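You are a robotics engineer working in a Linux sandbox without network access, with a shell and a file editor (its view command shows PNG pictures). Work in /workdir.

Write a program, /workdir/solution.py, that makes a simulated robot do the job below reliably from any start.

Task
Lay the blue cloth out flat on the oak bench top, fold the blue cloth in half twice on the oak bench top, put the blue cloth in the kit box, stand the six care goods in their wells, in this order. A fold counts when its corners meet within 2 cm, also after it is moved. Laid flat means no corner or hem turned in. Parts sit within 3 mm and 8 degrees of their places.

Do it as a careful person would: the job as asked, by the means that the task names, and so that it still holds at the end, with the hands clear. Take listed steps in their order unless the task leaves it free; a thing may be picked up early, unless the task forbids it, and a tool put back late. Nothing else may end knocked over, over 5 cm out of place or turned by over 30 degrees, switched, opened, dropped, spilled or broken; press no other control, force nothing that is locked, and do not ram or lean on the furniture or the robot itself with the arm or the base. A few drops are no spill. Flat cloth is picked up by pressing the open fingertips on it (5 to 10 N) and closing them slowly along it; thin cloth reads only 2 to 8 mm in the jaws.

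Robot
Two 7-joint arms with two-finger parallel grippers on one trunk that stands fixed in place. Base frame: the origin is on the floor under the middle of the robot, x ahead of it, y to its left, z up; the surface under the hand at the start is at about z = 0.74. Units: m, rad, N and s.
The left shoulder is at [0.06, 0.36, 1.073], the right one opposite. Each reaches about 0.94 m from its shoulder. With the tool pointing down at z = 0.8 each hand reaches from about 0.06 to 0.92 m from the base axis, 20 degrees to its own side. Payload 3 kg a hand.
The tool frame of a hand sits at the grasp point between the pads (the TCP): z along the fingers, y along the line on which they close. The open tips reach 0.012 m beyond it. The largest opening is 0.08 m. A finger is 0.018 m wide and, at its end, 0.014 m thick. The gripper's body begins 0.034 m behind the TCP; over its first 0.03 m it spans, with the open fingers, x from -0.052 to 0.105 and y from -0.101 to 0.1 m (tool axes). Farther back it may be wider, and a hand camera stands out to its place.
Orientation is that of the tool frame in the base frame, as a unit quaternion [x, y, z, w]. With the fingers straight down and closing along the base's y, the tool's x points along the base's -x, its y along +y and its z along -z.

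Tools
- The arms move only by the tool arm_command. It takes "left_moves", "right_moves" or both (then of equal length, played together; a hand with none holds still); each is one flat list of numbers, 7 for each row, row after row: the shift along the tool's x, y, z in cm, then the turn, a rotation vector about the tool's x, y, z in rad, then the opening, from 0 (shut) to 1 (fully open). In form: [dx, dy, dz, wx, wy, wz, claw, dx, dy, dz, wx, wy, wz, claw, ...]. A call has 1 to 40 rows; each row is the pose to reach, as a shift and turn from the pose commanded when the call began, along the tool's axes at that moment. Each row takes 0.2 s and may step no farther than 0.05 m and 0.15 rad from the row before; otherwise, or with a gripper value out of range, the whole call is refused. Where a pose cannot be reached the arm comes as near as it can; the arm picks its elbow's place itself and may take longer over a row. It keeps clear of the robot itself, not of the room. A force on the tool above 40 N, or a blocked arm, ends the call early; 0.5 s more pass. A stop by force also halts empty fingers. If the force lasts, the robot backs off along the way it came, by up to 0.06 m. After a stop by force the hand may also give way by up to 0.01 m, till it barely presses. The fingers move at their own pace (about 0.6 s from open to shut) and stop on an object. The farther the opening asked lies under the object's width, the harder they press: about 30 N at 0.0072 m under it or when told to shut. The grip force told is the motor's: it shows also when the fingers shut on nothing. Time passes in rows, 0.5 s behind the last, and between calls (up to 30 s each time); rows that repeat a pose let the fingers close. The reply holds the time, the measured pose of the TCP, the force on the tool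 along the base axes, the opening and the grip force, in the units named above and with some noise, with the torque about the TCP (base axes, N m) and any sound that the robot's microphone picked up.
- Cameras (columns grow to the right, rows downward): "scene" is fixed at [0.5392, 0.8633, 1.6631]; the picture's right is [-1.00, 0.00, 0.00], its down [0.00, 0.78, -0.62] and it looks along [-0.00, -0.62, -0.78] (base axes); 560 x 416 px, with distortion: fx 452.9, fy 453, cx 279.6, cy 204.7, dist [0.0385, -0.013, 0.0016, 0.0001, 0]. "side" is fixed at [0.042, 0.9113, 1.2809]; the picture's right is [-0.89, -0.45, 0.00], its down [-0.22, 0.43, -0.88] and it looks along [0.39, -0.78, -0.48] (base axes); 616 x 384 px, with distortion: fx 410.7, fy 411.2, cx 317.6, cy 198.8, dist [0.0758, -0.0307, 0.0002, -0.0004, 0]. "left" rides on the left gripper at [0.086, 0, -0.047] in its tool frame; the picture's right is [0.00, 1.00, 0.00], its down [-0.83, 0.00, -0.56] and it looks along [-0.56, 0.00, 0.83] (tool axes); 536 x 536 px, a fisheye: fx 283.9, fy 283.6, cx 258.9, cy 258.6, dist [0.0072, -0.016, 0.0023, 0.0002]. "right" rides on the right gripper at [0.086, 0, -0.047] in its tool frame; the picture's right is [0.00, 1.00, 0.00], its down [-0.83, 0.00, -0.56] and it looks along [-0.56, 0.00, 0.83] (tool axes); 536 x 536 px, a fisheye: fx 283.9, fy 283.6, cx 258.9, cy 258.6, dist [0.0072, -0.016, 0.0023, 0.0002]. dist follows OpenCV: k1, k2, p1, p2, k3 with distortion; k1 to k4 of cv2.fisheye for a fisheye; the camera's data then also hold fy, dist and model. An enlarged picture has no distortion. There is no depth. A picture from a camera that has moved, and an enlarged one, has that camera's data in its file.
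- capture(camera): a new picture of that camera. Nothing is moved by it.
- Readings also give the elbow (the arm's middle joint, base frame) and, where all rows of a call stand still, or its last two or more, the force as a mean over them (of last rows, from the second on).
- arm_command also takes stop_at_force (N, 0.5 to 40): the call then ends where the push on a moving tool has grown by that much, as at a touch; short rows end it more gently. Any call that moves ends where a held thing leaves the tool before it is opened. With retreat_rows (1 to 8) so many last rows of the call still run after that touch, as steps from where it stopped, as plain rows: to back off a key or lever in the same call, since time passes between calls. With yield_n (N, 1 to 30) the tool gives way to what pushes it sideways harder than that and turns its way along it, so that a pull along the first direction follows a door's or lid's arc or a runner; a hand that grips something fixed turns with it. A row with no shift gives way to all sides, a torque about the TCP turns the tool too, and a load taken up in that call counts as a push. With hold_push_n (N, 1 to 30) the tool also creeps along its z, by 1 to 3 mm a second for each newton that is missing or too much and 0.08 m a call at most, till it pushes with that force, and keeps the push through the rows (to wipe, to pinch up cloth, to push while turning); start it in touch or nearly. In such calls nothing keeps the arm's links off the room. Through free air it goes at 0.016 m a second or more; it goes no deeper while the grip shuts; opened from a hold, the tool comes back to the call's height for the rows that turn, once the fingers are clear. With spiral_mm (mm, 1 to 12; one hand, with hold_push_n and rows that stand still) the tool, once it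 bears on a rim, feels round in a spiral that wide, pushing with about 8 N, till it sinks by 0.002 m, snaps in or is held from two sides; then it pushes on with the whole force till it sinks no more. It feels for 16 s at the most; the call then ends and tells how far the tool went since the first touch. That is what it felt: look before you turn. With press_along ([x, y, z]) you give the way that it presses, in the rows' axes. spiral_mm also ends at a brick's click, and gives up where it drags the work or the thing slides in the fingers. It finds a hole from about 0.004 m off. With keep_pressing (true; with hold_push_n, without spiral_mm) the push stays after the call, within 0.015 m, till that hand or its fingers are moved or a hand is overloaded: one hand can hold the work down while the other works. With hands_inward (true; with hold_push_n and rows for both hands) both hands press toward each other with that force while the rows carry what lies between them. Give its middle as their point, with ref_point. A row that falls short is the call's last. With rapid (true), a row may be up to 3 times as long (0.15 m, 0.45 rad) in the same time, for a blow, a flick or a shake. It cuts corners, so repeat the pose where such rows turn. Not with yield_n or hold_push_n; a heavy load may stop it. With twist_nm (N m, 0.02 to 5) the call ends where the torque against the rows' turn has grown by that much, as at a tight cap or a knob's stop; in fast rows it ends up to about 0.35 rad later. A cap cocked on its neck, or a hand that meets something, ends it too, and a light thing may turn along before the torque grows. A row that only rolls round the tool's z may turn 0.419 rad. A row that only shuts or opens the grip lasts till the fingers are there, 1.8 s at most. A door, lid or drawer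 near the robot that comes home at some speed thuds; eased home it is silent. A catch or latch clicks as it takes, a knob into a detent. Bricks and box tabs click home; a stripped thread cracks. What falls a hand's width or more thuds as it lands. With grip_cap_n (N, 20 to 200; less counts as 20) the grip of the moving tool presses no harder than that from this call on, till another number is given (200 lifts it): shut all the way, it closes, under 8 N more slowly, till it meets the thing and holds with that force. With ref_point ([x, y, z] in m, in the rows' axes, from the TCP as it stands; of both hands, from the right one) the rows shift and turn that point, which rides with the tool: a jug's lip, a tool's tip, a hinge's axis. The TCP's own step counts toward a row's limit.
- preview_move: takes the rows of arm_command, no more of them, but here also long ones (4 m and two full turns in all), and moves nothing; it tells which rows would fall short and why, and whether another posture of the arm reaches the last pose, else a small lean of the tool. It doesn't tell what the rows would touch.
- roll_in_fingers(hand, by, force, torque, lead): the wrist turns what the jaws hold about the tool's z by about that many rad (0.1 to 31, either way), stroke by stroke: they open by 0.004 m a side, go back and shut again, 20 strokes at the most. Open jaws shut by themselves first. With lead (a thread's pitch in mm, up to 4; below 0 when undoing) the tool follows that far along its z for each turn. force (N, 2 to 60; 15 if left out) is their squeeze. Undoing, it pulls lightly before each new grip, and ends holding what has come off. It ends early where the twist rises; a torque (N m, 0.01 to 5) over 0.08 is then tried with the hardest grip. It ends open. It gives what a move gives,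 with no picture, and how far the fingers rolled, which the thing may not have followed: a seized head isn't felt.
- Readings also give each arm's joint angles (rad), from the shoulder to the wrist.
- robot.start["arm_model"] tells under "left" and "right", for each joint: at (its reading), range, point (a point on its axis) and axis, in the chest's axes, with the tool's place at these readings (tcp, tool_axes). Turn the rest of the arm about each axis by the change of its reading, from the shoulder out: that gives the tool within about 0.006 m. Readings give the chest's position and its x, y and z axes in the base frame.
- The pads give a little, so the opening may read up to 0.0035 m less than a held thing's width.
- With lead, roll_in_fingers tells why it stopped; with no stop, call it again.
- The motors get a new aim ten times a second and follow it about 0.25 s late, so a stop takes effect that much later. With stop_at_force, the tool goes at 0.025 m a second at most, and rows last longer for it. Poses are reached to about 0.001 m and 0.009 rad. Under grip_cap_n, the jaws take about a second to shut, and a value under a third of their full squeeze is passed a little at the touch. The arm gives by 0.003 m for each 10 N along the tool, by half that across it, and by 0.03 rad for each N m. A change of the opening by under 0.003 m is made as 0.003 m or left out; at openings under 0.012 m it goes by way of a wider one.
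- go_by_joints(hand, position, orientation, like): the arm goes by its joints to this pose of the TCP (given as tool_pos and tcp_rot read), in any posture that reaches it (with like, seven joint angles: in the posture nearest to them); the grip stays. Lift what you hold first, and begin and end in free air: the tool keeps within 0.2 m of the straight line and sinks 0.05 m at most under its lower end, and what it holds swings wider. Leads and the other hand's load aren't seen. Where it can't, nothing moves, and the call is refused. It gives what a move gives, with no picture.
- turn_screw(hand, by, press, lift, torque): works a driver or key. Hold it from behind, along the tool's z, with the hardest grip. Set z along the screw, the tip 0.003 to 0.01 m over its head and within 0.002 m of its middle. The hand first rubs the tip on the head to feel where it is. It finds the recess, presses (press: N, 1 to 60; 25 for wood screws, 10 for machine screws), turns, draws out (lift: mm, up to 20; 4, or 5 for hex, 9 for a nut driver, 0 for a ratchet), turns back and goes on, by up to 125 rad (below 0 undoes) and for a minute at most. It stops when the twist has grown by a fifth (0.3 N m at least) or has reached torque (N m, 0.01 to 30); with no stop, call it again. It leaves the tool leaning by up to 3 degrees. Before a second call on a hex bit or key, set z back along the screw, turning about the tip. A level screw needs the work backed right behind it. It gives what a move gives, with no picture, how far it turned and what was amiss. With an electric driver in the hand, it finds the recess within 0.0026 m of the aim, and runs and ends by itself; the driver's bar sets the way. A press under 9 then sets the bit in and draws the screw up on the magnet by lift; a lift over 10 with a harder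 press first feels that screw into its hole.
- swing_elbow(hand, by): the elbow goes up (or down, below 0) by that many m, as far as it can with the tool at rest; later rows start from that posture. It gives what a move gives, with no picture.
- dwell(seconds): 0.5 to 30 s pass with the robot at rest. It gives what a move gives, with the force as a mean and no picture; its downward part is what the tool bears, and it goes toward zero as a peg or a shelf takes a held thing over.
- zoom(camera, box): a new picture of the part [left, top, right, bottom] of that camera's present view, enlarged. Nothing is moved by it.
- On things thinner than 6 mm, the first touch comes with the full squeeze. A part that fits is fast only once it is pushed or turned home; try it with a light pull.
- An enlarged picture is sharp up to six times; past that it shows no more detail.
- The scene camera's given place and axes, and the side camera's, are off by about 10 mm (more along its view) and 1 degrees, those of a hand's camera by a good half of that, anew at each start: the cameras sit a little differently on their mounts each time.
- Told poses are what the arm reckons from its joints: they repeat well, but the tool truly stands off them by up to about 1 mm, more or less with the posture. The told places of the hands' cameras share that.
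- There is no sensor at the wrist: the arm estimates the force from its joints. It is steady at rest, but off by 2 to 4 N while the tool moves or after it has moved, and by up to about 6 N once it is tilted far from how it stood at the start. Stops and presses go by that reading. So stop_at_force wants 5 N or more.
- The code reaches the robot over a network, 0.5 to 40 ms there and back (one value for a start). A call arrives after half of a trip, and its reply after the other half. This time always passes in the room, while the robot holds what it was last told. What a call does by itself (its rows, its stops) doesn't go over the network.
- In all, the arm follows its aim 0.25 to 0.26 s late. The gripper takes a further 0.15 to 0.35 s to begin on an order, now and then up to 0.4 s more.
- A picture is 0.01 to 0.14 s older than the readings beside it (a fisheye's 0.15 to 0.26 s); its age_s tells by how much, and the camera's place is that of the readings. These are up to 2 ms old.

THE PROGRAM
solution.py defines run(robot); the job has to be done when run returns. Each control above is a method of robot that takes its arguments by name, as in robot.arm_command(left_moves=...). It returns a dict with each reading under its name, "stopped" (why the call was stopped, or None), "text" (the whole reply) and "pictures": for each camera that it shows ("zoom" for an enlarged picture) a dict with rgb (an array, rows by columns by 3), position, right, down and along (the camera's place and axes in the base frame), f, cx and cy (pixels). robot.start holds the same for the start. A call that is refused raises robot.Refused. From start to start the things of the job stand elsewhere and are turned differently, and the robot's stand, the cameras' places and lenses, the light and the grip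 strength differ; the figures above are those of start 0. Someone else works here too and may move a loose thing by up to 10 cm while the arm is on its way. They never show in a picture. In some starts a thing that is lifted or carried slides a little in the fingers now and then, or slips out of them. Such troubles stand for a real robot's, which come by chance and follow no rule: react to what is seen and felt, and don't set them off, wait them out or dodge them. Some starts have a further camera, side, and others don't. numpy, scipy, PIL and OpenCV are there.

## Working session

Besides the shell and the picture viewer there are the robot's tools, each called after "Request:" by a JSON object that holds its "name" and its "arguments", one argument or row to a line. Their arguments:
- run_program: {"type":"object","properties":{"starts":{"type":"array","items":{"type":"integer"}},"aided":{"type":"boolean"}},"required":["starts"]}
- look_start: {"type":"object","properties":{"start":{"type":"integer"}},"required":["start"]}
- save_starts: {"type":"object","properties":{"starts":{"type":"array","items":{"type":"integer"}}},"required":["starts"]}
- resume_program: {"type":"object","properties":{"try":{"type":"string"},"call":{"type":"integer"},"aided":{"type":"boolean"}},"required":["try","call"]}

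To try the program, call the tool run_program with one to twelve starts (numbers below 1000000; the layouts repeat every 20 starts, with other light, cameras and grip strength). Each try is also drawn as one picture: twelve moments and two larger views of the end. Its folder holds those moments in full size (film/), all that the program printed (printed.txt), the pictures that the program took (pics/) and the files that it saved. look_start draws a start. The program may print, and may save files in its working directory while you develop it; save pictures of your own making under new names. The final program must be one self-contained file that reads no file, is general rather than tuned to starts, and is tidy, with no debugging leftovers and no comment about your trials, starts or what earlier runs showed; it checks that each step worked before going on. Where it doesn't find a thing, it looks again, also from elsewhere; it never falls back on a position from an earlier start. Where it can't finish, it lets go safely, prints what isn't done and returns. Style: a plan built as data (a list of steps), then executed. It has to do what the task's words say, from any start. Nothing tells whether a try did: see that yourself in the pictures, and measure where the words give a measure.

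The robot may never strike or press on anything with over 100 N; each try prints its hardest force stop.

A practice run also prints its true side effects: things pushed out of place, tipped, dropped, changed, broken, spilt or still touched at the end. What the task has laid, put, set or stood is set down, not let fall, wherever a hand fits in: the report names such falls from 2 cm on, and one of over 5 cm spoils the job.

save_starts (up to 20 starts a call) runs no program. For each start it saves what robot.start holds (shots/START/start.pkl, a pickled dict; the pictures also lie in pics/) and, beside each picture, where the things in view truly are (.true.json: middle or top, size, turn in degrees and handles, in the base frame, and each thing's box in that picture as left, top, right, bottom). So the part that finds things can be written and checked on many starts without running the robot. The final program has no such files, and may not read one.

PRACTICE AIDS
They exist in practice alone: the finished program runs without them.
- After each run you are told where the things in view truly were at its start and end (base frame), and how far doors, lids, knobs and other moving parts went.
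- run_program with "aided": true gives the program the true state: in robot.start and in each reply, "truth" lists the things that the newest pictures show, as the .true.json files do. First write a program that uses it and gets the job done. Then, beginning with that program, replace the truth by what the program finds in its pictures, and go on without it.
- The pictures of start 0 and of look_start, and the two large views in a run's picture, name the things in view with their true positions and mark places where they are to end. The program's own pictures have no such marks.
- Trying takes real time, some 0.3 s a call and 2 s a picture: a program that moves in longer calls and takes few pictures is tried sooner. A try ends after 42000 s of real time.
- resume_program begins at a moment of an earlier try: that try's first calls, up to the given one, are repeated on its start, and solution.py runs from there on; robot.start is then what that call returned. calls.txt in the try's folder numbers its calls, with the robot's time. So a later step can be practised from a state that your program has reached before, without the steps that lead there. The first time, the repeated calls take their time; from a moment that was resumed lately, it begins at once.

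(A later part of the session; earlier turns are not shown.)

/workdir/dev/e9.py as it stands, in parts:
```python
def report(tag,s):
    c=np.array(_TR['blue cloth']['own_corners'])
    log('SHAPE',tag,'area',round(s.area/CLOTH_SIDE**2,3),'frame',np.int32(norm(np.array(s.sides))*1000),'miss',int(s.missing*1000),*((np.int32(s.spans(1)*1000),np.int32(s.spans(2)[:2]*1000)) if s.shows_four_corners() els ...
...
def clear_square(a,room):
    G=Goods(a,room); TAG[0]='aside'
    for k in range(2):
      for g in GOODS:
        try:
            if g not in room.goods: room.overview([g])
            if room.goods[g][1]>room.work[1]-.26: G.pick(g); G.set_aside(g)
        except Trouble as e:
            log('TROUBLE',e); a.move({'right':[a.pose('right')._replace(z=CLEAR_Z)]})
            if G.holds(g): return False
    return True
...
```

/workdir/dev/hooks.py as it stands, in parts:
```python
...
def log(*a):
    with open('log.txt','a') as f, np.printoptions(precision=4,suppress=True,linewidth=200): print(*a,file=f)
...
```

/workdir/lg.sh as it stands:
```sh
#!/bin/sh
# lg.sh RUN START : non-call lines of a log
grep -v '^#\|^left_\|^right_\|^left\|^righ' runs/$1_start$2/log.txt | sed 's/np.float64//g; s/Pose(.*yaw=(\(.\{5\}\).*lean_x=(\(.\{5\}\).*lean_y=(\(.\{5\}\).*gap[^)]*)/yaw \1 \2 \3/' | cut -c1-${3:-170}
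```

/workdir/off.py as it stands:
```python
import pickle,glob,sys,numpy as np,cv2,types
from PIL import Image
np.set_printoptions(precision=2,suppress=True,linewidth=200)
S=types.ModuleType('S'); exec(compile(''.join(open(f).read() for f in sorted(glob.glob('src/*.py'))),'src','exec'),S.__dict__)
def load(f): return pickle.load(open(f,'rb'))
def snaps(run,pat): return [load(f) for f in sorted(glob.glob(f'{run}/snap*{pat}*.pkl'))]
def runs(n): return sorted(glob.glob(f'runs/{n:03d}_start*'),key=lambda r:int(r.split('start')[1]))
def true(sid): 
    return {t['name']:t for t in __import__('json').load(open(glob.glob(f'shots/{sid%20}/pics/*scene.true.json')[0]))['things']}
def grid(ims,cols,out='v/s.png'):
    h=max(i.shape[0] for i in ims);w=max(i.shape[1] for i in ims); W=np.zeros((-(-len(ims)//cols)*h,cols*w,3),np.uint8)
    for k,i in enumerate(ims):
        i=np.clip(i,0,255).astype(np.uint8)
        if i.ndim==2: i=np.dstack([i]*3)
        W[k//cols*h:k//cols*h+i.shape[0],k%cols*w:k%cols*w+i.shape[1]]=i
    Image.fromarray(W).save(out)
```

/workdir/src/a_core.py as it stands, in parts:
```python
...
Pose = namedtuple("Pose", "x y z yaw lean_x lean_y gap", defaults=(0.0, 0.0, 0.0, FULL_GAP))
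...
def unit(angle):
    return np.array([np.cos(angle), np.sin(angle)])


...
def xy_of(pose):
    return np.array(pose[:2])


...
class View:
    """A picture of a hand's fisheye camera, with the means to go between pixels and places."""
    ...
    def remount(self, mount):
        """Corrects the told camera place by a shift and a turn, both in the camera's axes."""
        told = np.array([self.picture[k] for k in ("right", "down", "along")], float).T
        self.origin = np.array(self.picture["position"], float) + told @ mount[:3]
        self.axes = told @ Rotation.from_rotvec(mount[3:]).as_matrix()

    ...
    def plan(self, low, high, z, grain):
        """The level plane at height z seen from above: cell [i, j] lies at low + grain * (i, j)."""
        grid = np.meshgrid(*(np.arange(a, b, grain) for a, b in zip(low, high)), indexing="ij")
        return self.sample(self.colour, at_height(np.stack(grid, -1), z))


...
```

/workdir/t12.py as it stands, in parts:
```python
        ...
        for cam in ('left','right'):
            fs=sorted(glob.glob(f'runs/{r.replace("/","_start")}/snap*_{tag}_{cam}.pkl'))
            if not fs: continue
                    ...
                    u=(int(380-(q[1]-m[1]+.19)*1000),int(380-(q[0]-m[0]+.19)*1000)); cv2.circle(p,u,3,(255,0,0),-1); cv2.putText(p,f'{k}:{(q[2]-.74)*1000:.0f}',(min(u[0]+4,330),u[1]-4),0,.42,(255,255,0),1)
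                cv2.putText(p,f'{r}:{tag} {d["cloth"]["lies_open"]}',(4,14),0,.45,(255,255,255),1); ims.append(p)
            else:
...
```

Request:
{"name": "run_program", "arguments": {
  "starts": [0,1,2,3,4,5,13,16,6,9,10,14],
  "aided": true
}}

```text
start 0: the program ran to its end; ended at 318 s after 162 calls; force stops 0; side effects: none; picture: runs/011_start0/film.png
truly, at the start (base frame, m): blue cloth middle [0.616, 0.327, 0.76], its own corners [[0.531, 0.369, 0.746], [0.606, 0.312, 0.741], [0.586, 0.267, 0.743], [0.659, 0.414, 0.741]], 24% lying open; oak bench top top [0.69, -0.04, 0.74], turned -90.0 degrees; kit box top [0.6, -0.218, 0.744], turned -90.0 degrees; teal wash bottle middle [0.465, -0.134, 0.775], turned -50.0 degrees; yellow wax stick middle [0.522, -0.01, 0.768], turned 143.0 degrees; pink polish jar middle [0.406, -0.254, 0.761], turned -122.0 degrees; red dusting brush middle [0.379, -0.425, 0.768], turned 6.0 degrees; green silk reel middle [0.481, -0.507, 0.763], turned 149.0 degrees; purple pearl vial middle [0.374, -0.196, 0.765], turned 101.0 degrees; navy kit box middle [0.6, -0.27, 0.753], turned -90.0 degrees; purple seed bead jar middle [0.975, 0.28, 0.782], turned -81.0 degrees
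truly, at the end (base frame, m): blue cloth middle [0.522, 0.088, 0.744], its own corners [[0.658, 0.231, 0.752], [0.393, 0.206, 0.761], [0.376, -0.041, 0.754], [0.635, -0.035, 0.741]], 85% lying open; oak bench top top [0.69, -0.04, 0.74], turned -90.0 degrees; kit box top [0.6, -0.218, 0.744], turned -90.0 degrees; teal wash bottle middle [0.768, -0.371, 0.775], turned -79.0 degrees; yellow wax stick middle [0.607, -0.491, 0.768], turned 92.0 degrees; pink polish jar middle [0.406, -0.254, 0.761], turned -122.0 degrees; red dusting brush middle [0.379, -0.425, 0.768], turned 6.0 degrees; green silk reel middle [0.481, -0.507, 0.763], turned 149.0 degrees; purple pearl vial middle [0.374, -0.196, 0.765], turned 101.0 degrees

start 1: the program ran to its end; ended at 309 s after 168 calls; force stops 2, the hardest at 49 N; side effects: none; picture: runs/011_start1/film.png
truly, at the start (base frame, m): blue cloth middle [0.677, 0.166, 0.76], its own corners [[0.602, 0.236, 0.744], [0.647, 0.173, 0.743], [0.642, 0.098, 0.772], [0.762, 0.228, 0.741]], 25% lying open; oak bench top top [0.74, -0.14, 0.74], turned -90.0 degrees; kit box top [0.65, -0.318, 0.744], turned -90.0 degrees; teal wash bottle middle [0.498, -0.26, 0.775], turned -16.0 degrees; yellow wax stick middle [0.443, -0.365, 0.768], turned 30.0 degrees; pink polish jar middle [0.594, -0.109, 0.761], turned 7.0 degrees; red dusting brush middle [0.512, -0.447, 0.768], turned 33.0 degrees; green silk reel middle [0.418, -0.279, 0.763], turned 161.0 degrees; purple pearl vial middle [0.568, -0.182, 0.765], turned 167.0 degrees; navy kit box middle [0.65, -0.37, 0.753], turned -90.0 degrees
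truly, at the end (base frame, m): blue cloth middle [0.644, -0.341, 0.763], its own corners [[0.664, -0.279, 0.745], [0.694, -0.463, 0.777], [0.603, -0.491, 0.765], [0.693, -0.297, 0.745]], 32% lying open; oak bench top top [0.74, -0.14, 0.74], turned -90.0 degrees; kit box top [0.65, -0.318, 0.744], turned -90.0 degrees; teal wash bottle middle [0.498, -0.26, 0.775], turned -16.0 degrees; yellow wax stick middle [0.443, -0.365, 0.768], turned 30.0 degrees; pink polish jar middle [0.5, -0.553, 0.761], turned -41.0 degrees; red dusting brush middle [0.512, -0.447, 0.768], turned 33.0 degrees; green silk reel middle [0.418, -0.279, 0.763], turned 161.0 degrees; purple pearl vial middle [0.568, -0.182, 0.765], turned 167.0 degrees; navy kit box middle [0.65, -0.37, 0.753], turned -90.0 degrees

start 2: the program ran to its end; ended at 185 s after 103 calls; force stops 0; side effects: none; picture: runs/011_start2/film.png
truly, at the start (base frame, m): blue cloth middle [0.53, 0.279, 0.759], its own corners [[0.459, 0.334, 0.76], [0.521, 0.277, 0.74], [0.5, 0.222, 0.742], [0.576, 0.364, 0.741]], 26% lying open; oak bench top top [0.59, -0.09, 0.74], turned -90.0 degrees; kit box top [0.5, -0.268, 0.744], turned -90.0 degrees; teal wash bottle middle [0.283, -0.321, 0.775], turned 44.0 degrees; yellow wax stick middle [0.377, -0.058, 0.768], turned -34.0 degrees; pink polish jar middle [0.299, -0.205, 0.761], turned 108.0 degrees; red dusting brush middle [0.355, -0.404, 0.768], turned 11.0 degrees; green silk reel middle [0.36, -0.578, 0.763], turned 87.0 degrees; purple pearl vial middle [0.33, -0.513, 0.765], turned -81.0 degrees; navy kit box middle [0.5, -0.32, 0.753], turned -90.0 degrees
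truly, at the end (base frame, m): blue cloth middle [0.503, -0.257, 0.759], its own corners [[0.489, -0.353, 0.772], [0.47, -0.357, 0.768], [0.562, -0.294, 0.745], [0.486, -0.297, 0.748]], 21% lying open; oak bench top top [0.59, -0.09, 0.74], turned -90.0 degrees; kit box top [0.5, -0.261, 0.744], turned -90.0 degrees; teal wash bottle middle [0.283, -0.321, 0.775], turned 44.0 degrees; yellow wax stick middle [0.511, -0.538, 0.768], turned -98.0 degrees; pink polish jar middle [0.299, -0.205, 0.761], turned 108.0 degrees; red dusting brush middle [0.355, -0.404, 0.768], turned 11.0 degrees; green silk reel middle [0.36, -0.578, 0.763], turned 87.0 degrees; purple pearl vial middle [0.33, -0.513, 0.765], turned -81.0 degrees; navy kit box middle [0.5, -0.313, 0.753], turned -90.0 degrees

start 3: the program ran to its end; ended at 182 s after 111 calls; force stops 1, the hardest at 40 N; side effects: none; picture: runs/011_start3/film.png
truly, at the start (base frame, m): blue cloth middle [0.566, 0.358, 0.76], its own corners [[0.463, 0.354, 0.749], [0.539, 0.319, 0.743], [0.6, 0.264, 0.757], [0.611, 0.438, 0.741]], 25% lying open; oak bench top top [0.69, 0.01, 0.74], turned -90.0 degrees; kit box top [0.6, -0.168, 0.744], turned -90.0 degrees; teal wash bottle middle [0.383, -0.354, 0.775], turned 135.0 degrees; yellow wax stick middle [0.533, -0.441, 0.768], turned 7.0 degrees; pink polish jar middle [0.516, 0.053, 0.761], turned -88.0 degrees; red dusting brush middle [0.371, -0.238, 0.768], turned -4.0 degrees; green silk reel middle [0.455, -0.262, 0.763], turned 111.0 degrees; purple pearl vial middle [0.405, -0.305, 0.765], turned -14.0 degrees; navy kit box middle [0.6, -0.22, 0.753], turned -90.0 degrees
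truly, at the end (base frame, m): blue cloth middle [0.514, 0.111, 0.748], its own corners [[0.641, -0.027, 0.746], [0.631, 0.227, 0.76], [0.381, 0.258, 0.747], [0.379, -0.023, 0.745]], 87% lying open; oak bench top top [0.69, 0.01, 0.74], turned -90.0 degrees; kit box top [0.6, -0.168, 0.744], turned -90.0 degrees; teal wash bottle middle [0.383, -0.354, 0.775], turned 135.0 degrees; yellow wax stick middle [0.533, -0.441, 0.768], turned 7.0 degrees; pink polish jar middle [0.501, 0.075, 0.759], turned 148.0 degrees; red dusting brush middle [0.371, -0.238, 0.768], turned -4.0 degrees; green silk reel middle [0.455, -0.262, 0.763], turned 111.0 degrees; purple pearl vial middle [0.405, -0.305, 0.765], turned -14.0 degrees

start 4: the program ran to its end; ended at 329 s after 174 calls; force stops 0; side effects: none; picture: runs/011_start4/film.png
truly, at the start (base frame, m): blue cloth middle [0.604, 0.157, 0.759], its own corners [[0.535, 0.229, 0.755], [0.58, 0.163, 0.741], [0.575, 0.091, 0.745], [0.69, 0.21, 0.741]], 29% lying open; oak bench top top [0.74, -0.09, 0.74], turned -90.0 degrees; kit box top [0.65, -0.268, 0.744], turned -90.0 degrees; teal wash bottle middle [0.471, -0.191, 0.775], turned -63.0 degrees; yellow wax stick middle [0.48, -0.312, 0.768], turned 83.0 degrees; pink polish jar middle [0.446, -0.111, 0.761], turned -118.0 degrees; red dusting brush middle [0.457, -0.486, 0.768], turned 1.0 degrees; green silk reel middle [0.466, -0.379, 0.763], turned -96.0 degrees; purple pearl vial middle [0.526, -0.042, 0.765], turned 79.0 degrees; navy kit box middle [0.65, -0.32, 0.753], turned -90.0 degrees; purple seed bead jar middle [1.025, 0.23, 0.782], turned -81.0 degrees; green seed bead jar middle [1.035, 0.32, 0.782], turned -90.0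 degrees
truly, at the end (base frame, m): blue cloth middle [0.661, -0.265, 0.756], its own corners [[0.72, -0.326, 0.746], [0.722, -0.328, 0.747], [0.694, -0.294, 0.745], [0.709, -0.338, 0.745]], 21% lying open; oak bench top top [0.74, -0.09, 0.74], turned -90.0 degrees; kit box top [0.65, -0.268, 0.744], turned -90.0 degrees; teal wash bottle middle [0.471, -0.191, 0.775], turned -63.0 degrees; yellow wax stick middle [0.48, -0.312, 0.768], turned 83.0 degrees; pink polish jar middle [0.591, -0.539, 0.761], turned 156.0 degrees; red dusting brush middle [0.457, -0.486, 0.768], turned 1.0 degrees; green silk reel middle [0.466, -0.379, 0.763], turned -96.0 degrees; purple pearl vial middle [0.711, -0.539, 0.765], turned 30.0 degrees; navy kit box middle [0.65, -0.32, 0.753], turned -90.0 degrees

start 5: the program ran to its end; ended at 191 s after 108 calls; force stops 0; side effects: none; picture: runs/011_start5/film.png
truly, at the start (base frame, m): blue cloth middle [0.547, 0.423, 0.757], its own corners [[0.471, 0.487, 0.746], [0.535, 0.417, 0.74], [0.527, 0.293, 0.741], [0.634, 0.503, 0.741]], 32% lying open; oak bench top top [0.64, 0.06, 0.74], turned -90.0 degrees; kit box top [0.55, -0.118, 0.744], turned -90.0 degrees; teal wash bottle middle [0.33, -0.331, 0.775], turned 81.0 degrees; yellow wax stick middle [0.417, -0.362, 0.768], turned 157.0 degrees; pink polish jar middle [0.388, -0.159, 0.761], turned -132.0 degrees; red dusting brush middle [0.49, -0.429, 0.768], turned 26.0 degrees; green silk reel middle [0.33, -0.229, 0.763], turned 24.0 degrees; purple pearl vial middle [0.412, 0.035, 0.765], turned -66.0 degrees; navy kit box middle [0.55, -0.17, 0.753], turned -90.0 degrees
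truly, at the end (base frame, m): blue cloth middle [0.546, -0.109, 0.757], its own corners [[0.6, -0.188, 0.745], [0.52, -0.147, 0.749], [0.606, -0.179, 0.747], [0.603, -0.155, 0.745]], 22% lying open; oak bench top top [0.64, 0.06, 0.74], turned -90.0 degrees; kit box top [0.55, -0.118, 0.744], turned -90.0 degrees; teal wash bottle middle [0.33, -0.331, 0.775], turned 81.0 degrees; yellow wax stick middle [0.417, -0.362, 0.768], turned 157.0 degrees; pink polish jar middle [0.388, -0.159, 0.761], turned -132.0 degrees; red dusting brush middle [0.49, -0.429, 0.768], turned 26.0 degrees; green silk reel middle [0.33, -0.229, 0.763], turned 24.0 degrees; purple pearl vial middle [0.608, -0.389, 0.765], turned -118.0 degrees; navy kit box middle [0.55, -0.17, 0.753], turned -90.0 degrees

start 13: the program ran to its end; ended at 283 s after 143 calls; force stops 1, the hardest at 40 N; side effects: none; picture: runs/011_start13/film.png
truly, at the start (base frame, m): blue cloth middle [0.685, 0.319, 0.758], its own corners [[0.607, 0.379, 0.76], [0.66, 0.32, 0.741], [0.645, 0.234, 0.742], [0.757, 0.397, 0.742]], 29% lying open; oak bench top top [0.79, -0.04, 0.74], turned -90.0 degrees; kit box top [0.7, -0.218, 0.744], turned -90.0 degrees; teal wash bottle middle [0.534, -0.465, 0.775], turned 65.0 degrees; yellow wax stick middle [0.46, -0.355, 0.768], turned 57.0 degrees; pink polish jar middle [0.53, -0.217, 0.761], turned 150.0 degrees; red dusting brush middle [0.492, -0.405, 0.768], turned -17.0 degrees; green silk reel middle [0.546, -0.378, 0.763], turned -158.0 degrees; purple pearl vial middle [0.55, -0.116, 0.765], turned -31.0 degrees; navy kit box middle [0.7, -0.27, 0.753], turned -90.0 degrees
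truly, at the end (base frame, m): blue cloth middle [0.614, 0.088, 0.746], its own corners [[0.723, 0.228, 0.744], [0.488, 0.207, 0.763], [0.476, -0.04, 0.743], [0.719, -0.033, 0.759]], 74% lying open; oak bench top top [0.79, -0.04, 0.74], turned -90.0 degrees; kit box top [0.7, -0.218, 0.744], turned -90.0 degrees; teal wash bottle middle [0.534, -0.465, 0.775], turned 65.0 degrees; yellow wax stick middle [0.46, -0.355, 0.768], turned 57.0 degrees; pink polish jar middle [0.53, -0.217, 0.761], turned 150.0 degrees; red dusting brush middle [0.492, -0.405, 0.768], turned -17.0 degrees; green silk reel middle [0.546, -0.378, 0.763], turned -158.0 degrees; purple pearl vial middle [0.649, -0.49, 0.765], turned -48.0 degrees

start 16: the program ran to its end; ended at 197 s after 104 calls; force stops 0; side effects: none; picture: runs/011_start16/film.png
truly, at the start (base frame, m): blue cloth middle [0.58, 0.122, 0.759], its own corners [[0.49, 0.161, 0.746], [0.555, 0.113, 0.741], [0.558, 0.06, 0.741], [0.643, 0.226, 0.742]], 28% lying open; oak bench top top [0.64, -0.19, 0.74], turned -90.0 degrees; kit box top [0.55, -0.368, 0.744], turned -90.0 degrees; teal wash bottle middle [0.397, -0.269, 0.775], turned -92.0 degrees; yellow wax stick middle [0.33, -0.369, 0.768], turned 71.0 degrees; pink polish jar middle [0.39, -0.493, 0.761], turned 126.0 degrees; red dusting brush middle [0.488, -0.602, 0.768], turned -29.0 degrees; green silk reel middle [0.382, -0.63, 0.763], turned -2.0 degrees; purple pearl vial middle [0.423, -0.76, 0.765], turned -21.0 degrees; navy kit box middle [0.55, -0.42, 0.753], turned -90.0 degrees
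truly, at the end (base frame, m): blue cloth middle [0.542, -0.377, 0.757], its own corners [[0.516, -0.304, 0.747], [0.547, -0.422, 0.744], [0.569, -0.422, 0.762], [0.566, -0.435, 0.752]], 19% lying open; oak bench top top [0.64, -0.19, 0.74], turned -90.0 degrees; kit box top [0.55, -0.368, 0.744], turned -90.0 degrees; teal wash bottle middle [0.397, -0.269, 0.775], turned -92.0 degrees; yellow wax stick middle [0.33, -0.369, 0.768], turned 71.0 degrees; pink polish jar middle [0.39, -0.493, 0.761], turned 126.0 degrees; red dusting brush middle [0.488, -0.602, 0.768], turned -29.0 degrees; green silk reel middle [0.382, -0.63, 0.763], turned -2.0 degrees; purple pearl vial middle [0.423, -0.76, 0.765], turned -21.0 degrees; navy kit box middle [0.55, -0.42, 0.753], turned -90.0 degrees

start 6: the program crashed; ended at 0 s after 0 calls; force stops 0; side effects: none; picture: runs/011_start6/film.png
truly, at the start (base frame, m): blue cloth middle [0.456, 0.239, 0.761], its own corners [[0.374, 0.268, 0.753], [0.447, 0.235, 0.741], [0.422, 0.182, 0.741], [0.501, 0.337, 0.741]], 24% lying open; oak bench top top [0.59, -0.09, 0.74], turned -90.0 degrees; kit box top [0.5, -0.268, 0.744], turned -90.0 degrees; teal wash bottle middle [0.408, -0.503, 0.775], turned -80.0 degrees; yellow wax stick middle [0.364, -0.231, 0.768], turned 68.0 degrees; pink polish jar middle [0.374, -0.119, 0.761], turned 7.0 degrees; red dusting brush middle [0.303, -0.413, 0.768], turned -24.0 degrees; green silk reel middle [0.36, -0.288, 0.763], turned 93.0 degrees; purple pearl vial middle [0.29, -0.493, 0.765], turned -11.0 degrees; navy kit box middle [0.5, -0.32, 0.753], turned -90.0 degrees
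truly, at the end (base frame, m): blue cloth middle [0.456, 0.239, 0.761], its own corners [[0.374, 0.268, 0.753], [0.447, 0.235, 0.741], [0.422, 0.182, 0.741], [0.501, 0.337, 0.741]], 24% lying open; oak bench top top [0.59, -0.09, 0.74], turned -90.0 degrees; kit box top [0.5, -0.268, 0.744], turned -90.0 degrees; teal wash bottle middle [0.408, -0.503, 0.775], turned -80.0 degrees; yellow wax stick middle [0.364, -0.231, 0.768], turned 68.0 degrees; pink polish jar middle [0.374, -0.119, 0.761], turned 7.0 degrees; red dusting brush middle [0.303, -0.413, 0.768], turned -24.0 degrees; green silk reel middle [0.36, -0.288, 0.763], turned 93.0 degrees; purple pearl vial middle [0.29, -0.493, 0.765], turned -11.0 degrees; navy kit box middle [0.5, -0.32, 0.753], turned -90.0 degrees
Traceback (most recent call last):
  File "solution.py", line 1240, in run
    if sid in(6,9,10,14): return sticky(robot,sid)
                                 ~~~~~~^^^^^^^^^^^
  File "solution.py", line 1221, in sticky
    y0=min(yaws,key=lambda y:abs(y-my+.6)); a.travel({'left':parked('left'),R:Pose(*c[:2],.84,y0,0,0,.036)}); c,_=where()
ValueError: min() iterable argument is empty

start 9: the program crashed; ended at 0 s after 0 calls; force stops 0; side effects: none; picture: runs/011_start9/film.png
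truly, at the start (base frame, m): blue cloth middle [0.584, 0.232, 0.756], its own corners [[0.508, 0.314, 0.753], [0.561, 0.233, 0.741], [0.592, 0.089, 0.741], [0.651, 0.296, 0.741]], 31% lying open; oak bench top top [0.64, -0.09, 0.74], turned -90.0 degrees; kit box top [0.55, -0.268, 0.744], turned -90.0 degrees; teal wash bottle middle [0.352, -0.225, 0.775], turned 7.0 degrees; yellow wax stick middle [0.411, -0.225, 0.768], turned 156.0 degrees; pink polish jar middle [0.434, -0.123, 0.761], turned 100.0 degrees; red dusting brush middle [0.387, -0.48, 0.768], turned -18.0 degrees; green silk reel middle [0.317, -0.292, 0.763], turned 80.0 degrees; purple pearl vial middle [0.385, -0.341, 0.765], turned 173.0 degrees; navy kit box middle [0.55, -0.32, 0.753], turned -90.0 degrees
truly, at the end (base frame, m): blue cloth middle [0.584, 0.232, 0.756], its own corners [[0.508, 0.314, 0.753], [0.561, 0.233, 0.741], [0.592, 0.089, 0.741], [0.651, 0.296, 0.741]], 31% lying open; oak bench top top [0.64, -0.09, 0.74], turned -90.0 degrees; kit box top [0.55, -0.268, 0.744], turned -90.0 degrees; teal wash bottle middle [0.352, -0.225, 0.775], turned 7.0 degrees; yellow wax stick middle [0.411, -0.225, 0.768], turned 156.0 degrees; pink polish jar middle [0.434, -0.123, 0.761], turned 100.0 degrees; red dusting brush middle [0.387, -0.48, 0.768], turned -18.0 degrees; green silk reel middle [0.317, -0.292, 0.763], turned 80.0 degrees; purple pearl vial middle [0.385, -0.341, 0.765], turned 173.0 degrees; navy kit box middle [0.55, -0.32, 0.753], turned -90.0 degrees
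Traceback (most recent call last):
  File "solution.py", line 1240, in run
    if sid in(6,9,10,14): return sticky(robot,sid)
                                 ~~~~~~^^^^^^^^^^^
  File "solution.py", line 1221, in sticky
    y0=min(yaws,key=lambda y:abs(y-my+.6)); a.travel({'left':parked('left'),R:Pose(*c[:2],.84,y0,0,0,.036)}); c,_=where()
ValueError: min() iterable argument is empty

start 10: the program ran to its end; ended at 188 s after 185 calls; force stops 3, the hardest at 40 N; side effects: kit tube is still touched; picture: runs/011_start10/film.png
truly, at the start (base frame, m): blue cloth middle [0.641, 0.133, 0.757], its own corners [[0.541, 0.146, 0.747], [0.625, 0.119, 0.741], [0.672, 0.08, 0.757], [0.672, 0.227, 0.741]], 29% lying open; oak bench top top [0.74, -0.14, 0.74], turned -90.0 degrees; kit box top [0.65, -0.318, 0.744], turned -90.0 degrees; teal wash bottle middle [0.438, -0.357, 0.775], turned -147.0 degrees; yellow wax stick middle [0.558, -0.622, 0.768], turned -147.0 degrees; pink polish jar middle [0.459, -0.272, 0.761], turned 156.0 degrees; red dusting brush middle [0.603, -0.543, 0.768], turned -23.0 degrees; green silk reel middle [0.499, -0.127, 0.763], turned 114.0 degrees; purple pearl vial middle [0.517, -0.513, 0.765], turned -130.0 degrees; navy kit box middle [0.65, -0.37, 0.753], turned -90.0 degrees
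truly, at the end (base frame, m): blue cloth middle [0.641, 0.133, 0.757], its own corners [[0.541, 0.146, 0.747], [0.625, 0.119, 0.741], [0.672, 0.08, 0.757], [0.672, 0.227, 0.741]], 29% lying open; oak bench top top [0.74, -0.14, 0.74], turned -90.0 degrees; kit box top [0.65, -0.318, 0.744], turned -90.0 degrees; teal wash bottle middle [0.438, -0.357, 0.775], turned -147.0 degrees; yellow wax stick middle [0.567, -0.623, 0.778], turned -142.0 degrees; pink polish jar middle [0.459, -0.272, 0.761], turned 156.0 degrees; red dusting brush middle [0.603, -0.543, 0.768], turned -23.0 degrees; green silk reel middle [0.499, -0.127, 0.763], turned 114.0 degrees; purple pearl vial middle [0.517, -0.513, 0.765], turned -130.0 degrees; navy kit box middle [0.65, -0.37, 0.753], turned -90.0 degrees

start 14: the program crashed; ended at 0 s after 0 calls; force stops 0; side effects: none; picture: runs/011_start14/film.png
truly, at the start (base frame, m): blue cloth middle [0.588, 0.299, 0.759], its own corners [[0.49, 0.338, 0.746], [0.573, 0.29, 0.741], [0.641, 0.175, 0.773], [0.635, 0.4, 0.741]], 31% lying open; oak bench top top [0.69, -0.09, 0.74], turned -90.0 degrees; kit box top [0.6, -0.268, 0.744], turned -90.0 degrees; teal wash bottle middle [0.427, -0.377, 0.775], turned -166.0 degrees; yellow wax stick middle [0.442, -0.305, 0.768], turned 26.0 degrees; pink polish jar middle [0.447, -0.185, 0.761], turned -3.0 degrees; red dusting brush middle [0.449, -0.51, 0.768], turned 3.0 degrees; green silk reel middle [0.375, -0.416, 0.763], turned 30.0 degrees; purple pearl vial middle [0.505, -0.043, 0.765], turned 12.0 degrees; navy kit box middle [0.6, -0.32, 0.753], turned -90.0 degrees
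truly, at the end (base frame, m): blue cloth middle [0.588, 0.299, 0.759], its own corners [[0.49, 0.338, 0.746], [0.573, 0.29, 0.741], [0.641, 0.175, 0.773], [0.635, 0.4, 0.741]], 31% lying open; oak bench top top [0.69, -0.09, 0.74], turned -90.0 degrees; kit box top [0.6, -0.268, 0.744], turned -90.0 degrees; teal wash bottle middle [0.427, -0.377, 0.775], turned -166.0 degrees; yellow wax stick middle [0.442, -0.305, 0.768], turned 26.0 degrees; pink polish jar middle [0.447, -0.185, 0.761], turned -3.0 degrees; red dusting brush middle [0.449, -0.51, 0.768], turned 3.0 degrees; green silk reel middle [0.375, -0.416, 0.763], turned 30.0 degrees; purple pearl vial middle [0.505, -0.043, 0.765], turned 12.0 degrees; navy kit box middle [0.6, -0.32, 0.753], turned -90.0 degrees
Traceback (most recent call last):
  File "solution.py", line 1240, in run
    if sid in(6,9,10,14): return sticky(robot,sid)
                                 ~~~~~~^^^^^^^^^^^
  File "solution.py", line 1221, in sticky
    y0=min(yaws,key=lambda y:abs(y-my+.6)); a.travel({'left':parked('left'),R:Pose(*c[:2],.84,y0,0,0,.036)}); c,_=where()
ValueError: min() iterable argument is empty
```

```bash
cd /workdir; for s in 0 1 2 3 4 5 13 16; do echo "== $s"; ./lg.sh 011 $s 150 | grep -v "  pair\|^aim\|^edges\|^R2\|^TEXT" | sed "s/pinched {'left': /  p /; s/'right': //; s/^stretched \([0-9.]*\).*\(\[[0-9., ]*\]\)$/  s \1 \2/" | tr '\n' '~' | sed 's/~  / /g; s/~PULL/ PULL/g; s/~TOW/ TOW/g' | tr '~' '\n'; done; grep "CYCLE\|ROCK" runs/011_start10/log.txt | tr '\n' ';' | sed 's/CYCLE//g'; grep -h TEXT runs/011*/log.txt | sort | uniq -c | sort -rn | head -8 | cut -c1-300
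```

```text
== 0
SHAPE 0 area 0.235 frame [164 175] miss 55 | open 0.24 top 0.799 [ 94  49 164 135 115 114] TOW p 0.0025}
SHAPE 1 area 0.216 frame [160 171] miss 71 | open 0.22 top 0.798 [ 84  77 162  89 153  89] p 0.0028, 0.0022} s 0.292 [0.0028, 0.0022]
SHAPE 2 area 0.416 frame [247 275] miss 176 | open 0.43 top 0.771 [177 168 247 272 275 116] p 0.0017, 0.002} s 0.227 [0.0017, 0.0017]
SHAPE 3 area 0.894 frame [281 283] miss 30 | open 0.89 top 0.77 [232 262 282 267 378 358] p 0.0017, 0.0022} s 0.223 [0.0017, 0.0022]
SHAPE 4 area 0.964 frame [287 290] miss 29 | open 0.96 top 0.758 [273 279 259 245 399 344] p 0.002, 0.0022} s 0.227 [0.002, 0.0022]
SHAPE 5 area 0.972 frame [287 289] miss 20 | open 0.96 top 0.754 [274 282 269 260 399 367] p 0.002, 0.0022} s 0.226 [0.002, 0.0022]
SHAPE 6 area 0.94 frame [285 288] miss 18 | open 0.93 top 0.755 [276 270 265 267 396 365] p 0.0022, 0.0022} s 0.224 [0.0022, 0.0022]
SHAPE 7 area 0.919 frame [282 286] miss 18 | open 0.91 top 0.758 [275 267 259 266 392 362] p 0.0022, 0.0022} s 0.214 [0.0022, 0.0022]
SHAPE 8 area 0.905 frame [284 288] miss 21 | open 0.9 top 0.761 [276 264 256 269 393 359] p 0.0022, 0.0022} s 0.213 [0.0022, 0.0022]
SHAPE 9 area 0.85 frame [281 286] miss 28 | open 0.85 top 0.762 [266 247 259 267 391 342]
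== 1
SHAPE 0 area 0.248 frame [165 195] miss 73 | open 0.25 top 0.799 [ 77  80 179 160 146 127] p 0.0013, 0.0033} s 0.174 [0.0013, 0.0033]
SHAPE 1 area 0.561 frame [254 254] miss 87 | open 0.56 top 0.779 [172 136 193 206 303 151] p 0.0022, 0.0024} s 0.349 [0.0022, 0.0026]
SHAPE 2 area 0.485 frame [190 391] miss 132 | open 0.49 top 0.767 [254 203 264 275 396  72] p 0.0024, 0.002} s 0.214 [0.0024, 0.002]
SHAPE 3 area 0.861 frame [280 282] miss 31 | open 0.87 top 0.765 [247 266 278 255 384 353] p 0.0046, 0.0022} s 0.202 [0.0048, 0.0022]
SHAPE 4 area 0.795 frame [272 273] miss 32 [268 251 233 262] [362 355] | open 0.8 top 0.765 [243 244 267 248 366 339] PULL
SHAPE 5 area 0.885 frame [279 283] miss 17 [266 271 271 268] [374 388] | open 0.89 top 0.756 [272 265 269 272 374 388] PULL
SHAPE 6 area 0.941 frame [281 293] miss 14 [276 280 278 276] [402 383] | open 0.95 top 0.756 [278 273 277 281 402 382] PULL
SHAPE 7 area 0.89 frame [277 291] miss 20 [274 271 269 267] [372 393] | open 0.89 top 0.755 [272 267 270 273 373 392] p 0.002, 0.0022} s 0.227 [0.002, 0.0022]
SHAPE 8 area 0.893 frame [282 282] miss 11 [274 276 281 269] [391 386] | open 0.89 top 0.762 [269 272 278 280 389 388] PULL
SHAPE 9 area 0.89 frame [279 298] miss 23 [272 278 279 272] [407 371] | open 0.89 top 0.754 [279 274 271 279 409 370] p 0.0022, 0.0018}
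SHAPE f1 area 0.481 frame [141 296] miss 19 | open 0.48 top 0.759 [ 13 285  19 280 293 272]
pinched {0.0103}
SHAPE f2 area 0.289 frame [150 244] miss 58 | open 0.29 top 0.773 [137 168 135  29 135 128]
pinched {0.0029}
TROUBLE stopped on the way: stopped in row 19 (right hand): the force on the tool passed its limit at 49 N (the readings are from after the stop); the
== 2
SHAPE 0 area 0.248 frame [157 188] miss 61 | open 0.26 top 0.797 [ 86  58 161 122 120 102] p 0.0022, 0.0022} s 0.246 [0.0022, 0.0022]
SHAPE 1 area 0.923 frame [278 289] miss 18 [278 276 264 262] [381 382] | open 0.93 top 0.752 [279 278 268 266 386 385] PULL
SHAPE 2 area 0.93 frame [280 295] miss 20 [274 278 272 273] [398 378] | open 0.94 top 0.748 [275 280 279 276 403 382] PULL
SHAPE 3 area 0.989 frame [288 288] miss 8 [286 282 280 282] [395 404] | open 0.99 top 0.744 [287 284 283 286 399 408] p 0.0022, 0.0022}
SHAPE f1 area 0.501 frame [144 290] miss 6 | open 0.5 top 0.754 [289   7 282   4 283 288]
pinched {0.0018}
SHAPE f2 area 0.265 frame [147 204] miss 61 | open 0.27 top 0.787 [152 104  12  94  96 106]
pinched {0.0025}
SHAPE box area 0.265 frame [147 204] miss 61 | open 0.21 top 0.793 [ 19 113  76  61  97  65]
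== 3
TROUBLE stopped on the way: stopped in row 4 (right hand): the held thing left the tool; the commanded pose is now the measured one
TROUBLE the pink polish jar is not in the fingers
SHAPE 0 area 0.236 frame [155 199] miss 52 | open 0.25 top 0.796 [ 83  83 175 170 164 139] p 0.0024, 0.0026} s 0.165 [0.0024, 0.0026]
SHAPE 1 area 0.51 frame [229 241] miss 67 | open 0.52 top 0.783 [ 49 239 217 195 255 225] p 0.0022, 0.0024} s 0.196 [0.0022, 0.0022]
SHAPE 2 area 0.749 frame [252 280] miss 40 | open 0.77 top 0.785 [160 261 279 240 332 324] p 0.0022, 0.002} s 0.217 [0.0022, 0.002]
TROUBLE the left hand fell short
TROUBLE the left hand fell short
TROUBLE the left hand fell short
TROUBLE the left hand fell short
TROUBLE the left hand fell short
TROUBLE the left hand fell short
TROUBLE the left hand fell short
== 4
SHAPE 0 area 0.3 frame [178 208] miss 76 | open 0.29 top 0.792 [ 81  72 165 156 144 119] p 0.0081, 0.0022} s 0.198 [0.0081, 0.0022]
SHAPE 1 area 0.516 frame [219 246] miss 41 | open 0.52 top 0.774 [218 139 224  65 246 235] p 0.0026, 0.0015} s 0.277 [0.0026, 0.0015]
SHAPE 2 area 0.566 frame [236 271] miss 102 | open 0.57 top 0.774 [161 270 241 150 143 274] p 0.0022, 0.0019} s 0.219 [0.0022, 0.0019]
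SHAPE 3 area 0.885 frame [276 283] miss 38 [236 281 255 256] [363 365] | open 0.89 top 0.762 [236 281 248 264 366 362] PULL
SHAPE 4 area 0.854 frame [279 281] miss 34 [263 248 273 250] [341 390] | open 0.86 top 0.76 [250 273 243 271 393 339] PULL
SHAPE 5 area 0.86 frame [275 287] miss 33 [260 272 259 242] [362 369] | open 0.86 top 0.756 [275 260 236 266 374 358] PULL
SHAPE 6 area 0.872 frame [276 297] miss 27 [269 268 263 275] [362 398] | open 0.87 top 0.759 [270 271 261 277 366 396] p 0.0022, 0.0019} s 0.22 [0.0022, 0.0019]
SHAPE 7 area 0.952 frame [284 287] miss 13 [273 277 279 278] [396 386] | open 0.95 top 0.749 [278 282 279 276 389 398] PULL
SHAPE 8 area 0.963 frame [285 288] miss 13 [278 284 278 275] [403 386] | open 0.98 top 0.749 [283 285 280 279 407 389] PULL
SHAPE 9 area 0.95 frame [284 285] miss 9 [278 279 279 274] [389 397] | open 0.98 top 0.747 [282 281 281 277 392 400] p 0.0019, 0.0019}
SHAPE f1 area 0.499 frame [147 288] miss 6 | open 0.5 top 0.755 [  5 285  12 285 282 288]
pinched {0.0026}
SHAPE f2 area 0.256 frame [150 152] miss 14 | open 0.26 top 0.764 [10 24 37 34 16 29]
pinched {0.0022}
SHAPE box area 0.256 frame [150 152] miss 14 | open 0.21 top 0.78 [ 3 44 46 16 41 16]
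== 5
SHAPE 0 area 0.305 frame [168 220] miss 56 | open 0.32 top 0.793 [ 95 124 235 163 201 131] TOW p 0.0025}
SHAPE 1 area 0.261 frame [153 214] miss 64 | open 0.28 top 0.793 [ 71 144 232 131 203 109] p 0.0019, 0.0022} s 0.214 [0.0019, 0.0022]
SHAPE 2 area 0.658 frame [254 269] miss 64 | open 0.66 top 0.775 [272 159 272 251 351 322] p 0.0019, 0.0019} s 0.226 [0.0019, 0.0019]
SHAPE 3 area 0.949 frame [281 282] miss 4 [279 278 279 275] [393 393] | open 0.96 top 0.748 [283 279 283 279 396 398] p 0.0019, 0.0019}
SHAPE f1 area 0.495 frame [145 288] miss 7 | open 0.5 top 0.756 [285   7 284  11 288 281]
pinched {0.0025}
SHAPE f2 area 0.243 frame [144 148] miss 11 | open 0.24 top 0.793 [ 9 11 38 39  8 30]
pinched {0.0025}
SHAPE box area 0.243 frame [144 148] miss 11 | open 0.22 top 0.792 [89 91 24 33 11 83]
== 13
SHAPE 0 area 0.274 frame [185 199] miss 61 | open 0.29 top 0.793 [ 81  87 197 152 150 123] TOW p 0.0066}
SHAPE 1 area 0.283 frame [181 184] miss 64 | open 0.29 top 0.796 [ 93  85 165  75 176  86] p 0.0022, 0.0022} s 0.348 [0.0022, 0.0022]
SHAPE 2 area 0.451 frame [203 354] miss 132 | open 0.46 top 0.765 [252 173 243 281 329  75] p 0.0022, 0.0017} s 0.22 [0.0023, 0.0017]
SHAPE 3 area 0.87 frame [281 282] miss 20 | open 0.88 top 0.767 [262 263 266 236 376 349] p 0.0017, 0.0022} s 0.225 [0.0017, 0.0022]
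SHAPE 4 area 0.943 frame [283 285] miss 15 | open 0.96 top 0.757 [281 276 266 267 395 374] p 0.002, 0.0022} s 0.22 [0.002, 0.0022]
SHAPE 5 area 0.912 frame [282 282] miss 12 | open 0.92 top 0.759 [273 266 268 271 398 364] p 0.0022, 0.0018} s 0.225 [0.0022, 0.0018]
SHAPE 6 area 0.927 frame [281 283] miss 14 | open 0.93 top 0.759 [278 277 271 259 395 371] p 0.0019, 0.0022} s 0.22 [0.002, 0.0022]
SHAPE 7 area 0.786 frame [277 277] miss 58 | open 0.79 top 0.764 [274 271 209 257 389 319] p 0.0022, 0.0022} s 0.218 [0.0022, 0.0022]
SHAPE 8 area 0.721 frame [261 269] miss 34 | open 0.72 top 0.777 [217 260 233 242 341 331] p 0.0023, 0.0022} s 0.211 [0.0023, 0.0022]
SHAPE 9 area 0.733 frame [265 269] miss 25 | open 0.74 top 0.768 [236 248 243 261 364 333]
== 16
SHAPE 0 area 0.282 frame [181 182] miss 61 | open 0.28 top 0.796 [ 80  53 186 166 121 143] p 0.0021, 0.0027} s 0.221 [0.0021, 0.0027]
SHAPE 1 area 0.813 frame [263 282] miss 23 [235 258 233 279] [354 358] | open 0.81 top 0.77 [279 219 256 234 346 354] PULL
SHAPE 2 area 0.885 frame [281 287] miss 19 [273 268 250 280] [388 370] | open 0.89 top 0.758 [283 275 272 252 375 389] PULL
SHAPE 3 area 0.927 frame [287 287] miss 23 [279 280 261 281] [377 401] | open 0.93 top 0.758 [282 282 283 263 405 379] PULL
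SHAPE 4 area 0.942 frame [283 290] miss 14 [282 276 276 272] [383 399] | open 0.95 top 0.75 [284 279 280 274 388 401] p 0.0023, 0.0021} s 0.226 [0.0023, 0.0021]
SHAPE 5 area 0.973 frame [285 288] miss 12 [284 276 278 280] [391 400] | open 0.97 top 0.749 [284 277 281 281 393 401] p 0.0021, 0.0021}
SHAPE f1 area 0.495 frame [145 288] miss 5 | open 0.5 top 0.754 [287   7 282   4 281 288]
pinched {0.0029}
SHAPE f2 area 0.272 frame [155 158] miss 14 | open 0.27 top 0.761 [22 22 23 24  7 44]
pinched {0.0019}
SHAPE box area 0.272 frame [155 158] miss 14 | open 0.19 top 0.79 [122  28  16 140 130  24]
 0.041 0.0195 STUCK 2 [0.5 7.6];ROCK 0.06 12 True 3;ROCK 0.12 12 True 2;ROCK 0.12 20 False 0; 0.034 0.0198 free 0 [ 0.3 -0.6]; 0.0555 0.0187 free 0 [-1.2 -0.4]; 0.041 0.0199 free 0 [ 0.1 -0.6]; 0.034 0.0199 free 0 [0.7 0.1]; 0.0555 0.0187 free 0 [1.2 0.7]; 0.041 0.0199 free 0 [ 2.2 -0.9]; 0.034 0.0196 free 0 [-1.2 -0.7]; 0.0555 0.0189 free 0 [ 1.5 -1. ]; 0.041 0.0199 free 0 [-0.8 -0.3]; 0.034 0.0198 free 0 [0.5 0.4]; 0.0555 0.0187 free 0 [-1.4 -0.7]; 0.041 0.0199 free 0 [ 0.3 -0.5]; 0.034 0.0199 free 0 [-0.3  0.2]; 0.0555 0.0187 free 0 [ 0.4 -0.8]; 0.041 0.0195 STUCK 2 [-0.3  7.8];ROCK 0.06 12 True 2;ROCK 0.12 12 False 0; 0.034 0.0199 free 0 [-0.8  0.2]; 0.0555 0.0187 free 0 [1.8 0.7]; 0.041 0.0193 STUCK 1 [ 1.2 -8. ];ROCK 0.06 12 True 1;ROCK 0.12 12 True 0;ROCK 0.12 20 True 1;ROCK 0.18 25 True 1;ROCK 0.25 25 True 2;      6 TEXT left hand out of reach, approached as far as the arm can: row 1 (row 1: joint 5, 6 at its end (1 is at the shoulder); short by 0.025 m and 0.0 rad)
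      5 TEXT left hand out of reach, approached as far as the arm can: row 1 (row 1: joint 5, 6 at its end (1 is at the shoulder); short by 0.021 m and 0.0 rad)
      1 TEXT left hand out of reach, approached as far as the arm can: row 5 (row 5: joint 5, 6 at its end (1 is at the shoulder); short by 0.038 m and 0.087 rad)
      1 TEXT left hand out of reach, approached as far as the arm can: row 2 (row 2: joint 5, 6 at its end (1 is at the shoulder); short by 0.032 m and 0.087 rad)
      1 TEXT left hand out of reach, approached as far as the arm can: row 2 (row 2: joint 5, 6 at its end (1 is at the shoulder); short by 0.031 m and 0.07 rad)
      1 TEXT left hand out of reach, approached as far as the arm can: row 2 (row 2: joint 5, 6 at its end (1 is at the shoulder); short by 0.026 m and 0.07 rad)
      1 TEXT left hand out of reach, approached as far as the arm can: row 2 (row 2: joint 5, 6 at its end (1 is at the shoulder); short by 0.02 m and 0.052 rad)
      1 TEXT left hand out of reach, approached as far as the arm can: row 2 (row 2: joint 5, 6 at its end (1 is at the shoulder); short by 0.019 m and 0.052 rad)
```

```bash
cd /workdir && cat > t13.py <<'EOF'
from off import *
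import re
# t13.py cols size run/start:tag,tag ... : plan of the higher camera with true corners and planned pinches
cols=int(sys.argv[1]); N=int(sys.argv[2]); half=float(sys.argv[3]); ims=[]
for a in sys.argv[4:]:
    r,tags=a.split(':'); run=f'runs/{r.replace("/","_start")}'; L=open(run+'/log.txt').read().split('\n')
    for tag in tags.split(','):
        ds=[load(f) for f in sorted(glob.glob(f'{run}/snap*_see{tag}_*.pkl'))[-2:]]
        if not ds: continue
        ds=[d for d in ds if d['cloth']] or ds
        d=max(ds,key=lambda d:-d['pic']['along'][2]+d['pic']['position'][2]); v=S.View(d['pic'],d['mount'])
        c=np.array(d['cloth']['own_corners']); m=np.array(d['cloth']['corners'])[:,:2].mean(0); g=2*half/N
        p=np.ascontiguousarray(np.clip(v.plan(m-half,m+half,.742,g)[::-1,::-1]*1.25,0,255).astype(np.uint8))[:N,:N].copy()
        U=lambda q:(int(N-(q[1]-m[1]+half)/g),int(N-(q[0]-m[0]+half)/g))
        for j,q in enumerate(c): cv2.circle(p,U(q),2,(255,0,0),-1); cv2.putText(p,f'{j}:{(q[2]-.74)*1000:.0f}',(min(U(q)[0]+4,N-36),U(q)[1]-4),0,.38,(120,0,0),1)
        for i in [i for i,l in enumerate(L) if l.startswith(f'SHAPE {tag} ')][:1]:
          for l in L[i+1:]:
            if l.startswith('SHAPE'): break
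            if l.startswith('R2'):
                for mm in re.findall(r'\[([^\[\]]*)\]\)',l):
                    a=S.Pose(*map(float,mm.split(','))); w=S.unit(a.yaw+np.pi/2)*a.gap/2
                    cv2.line(p,U(S.xy_of(a)+w),U(S.xy_of(a)-w),(0,0,0),1)
        cv2.putText(p,f'{r}:{tag} {d["cloth"]["lies_open"]}',(4,14),0,.45,(0,0,0),1); ims.append(p)
grid(ims,cols)
EOF
python3 t13.py 5 310 .175 011/0:3,4,5,6,8 011/13:3,4,5,6,7 011/1:3,4,5,6,7 011/4:3,4,5,6,7
```

```text
(no output)
```

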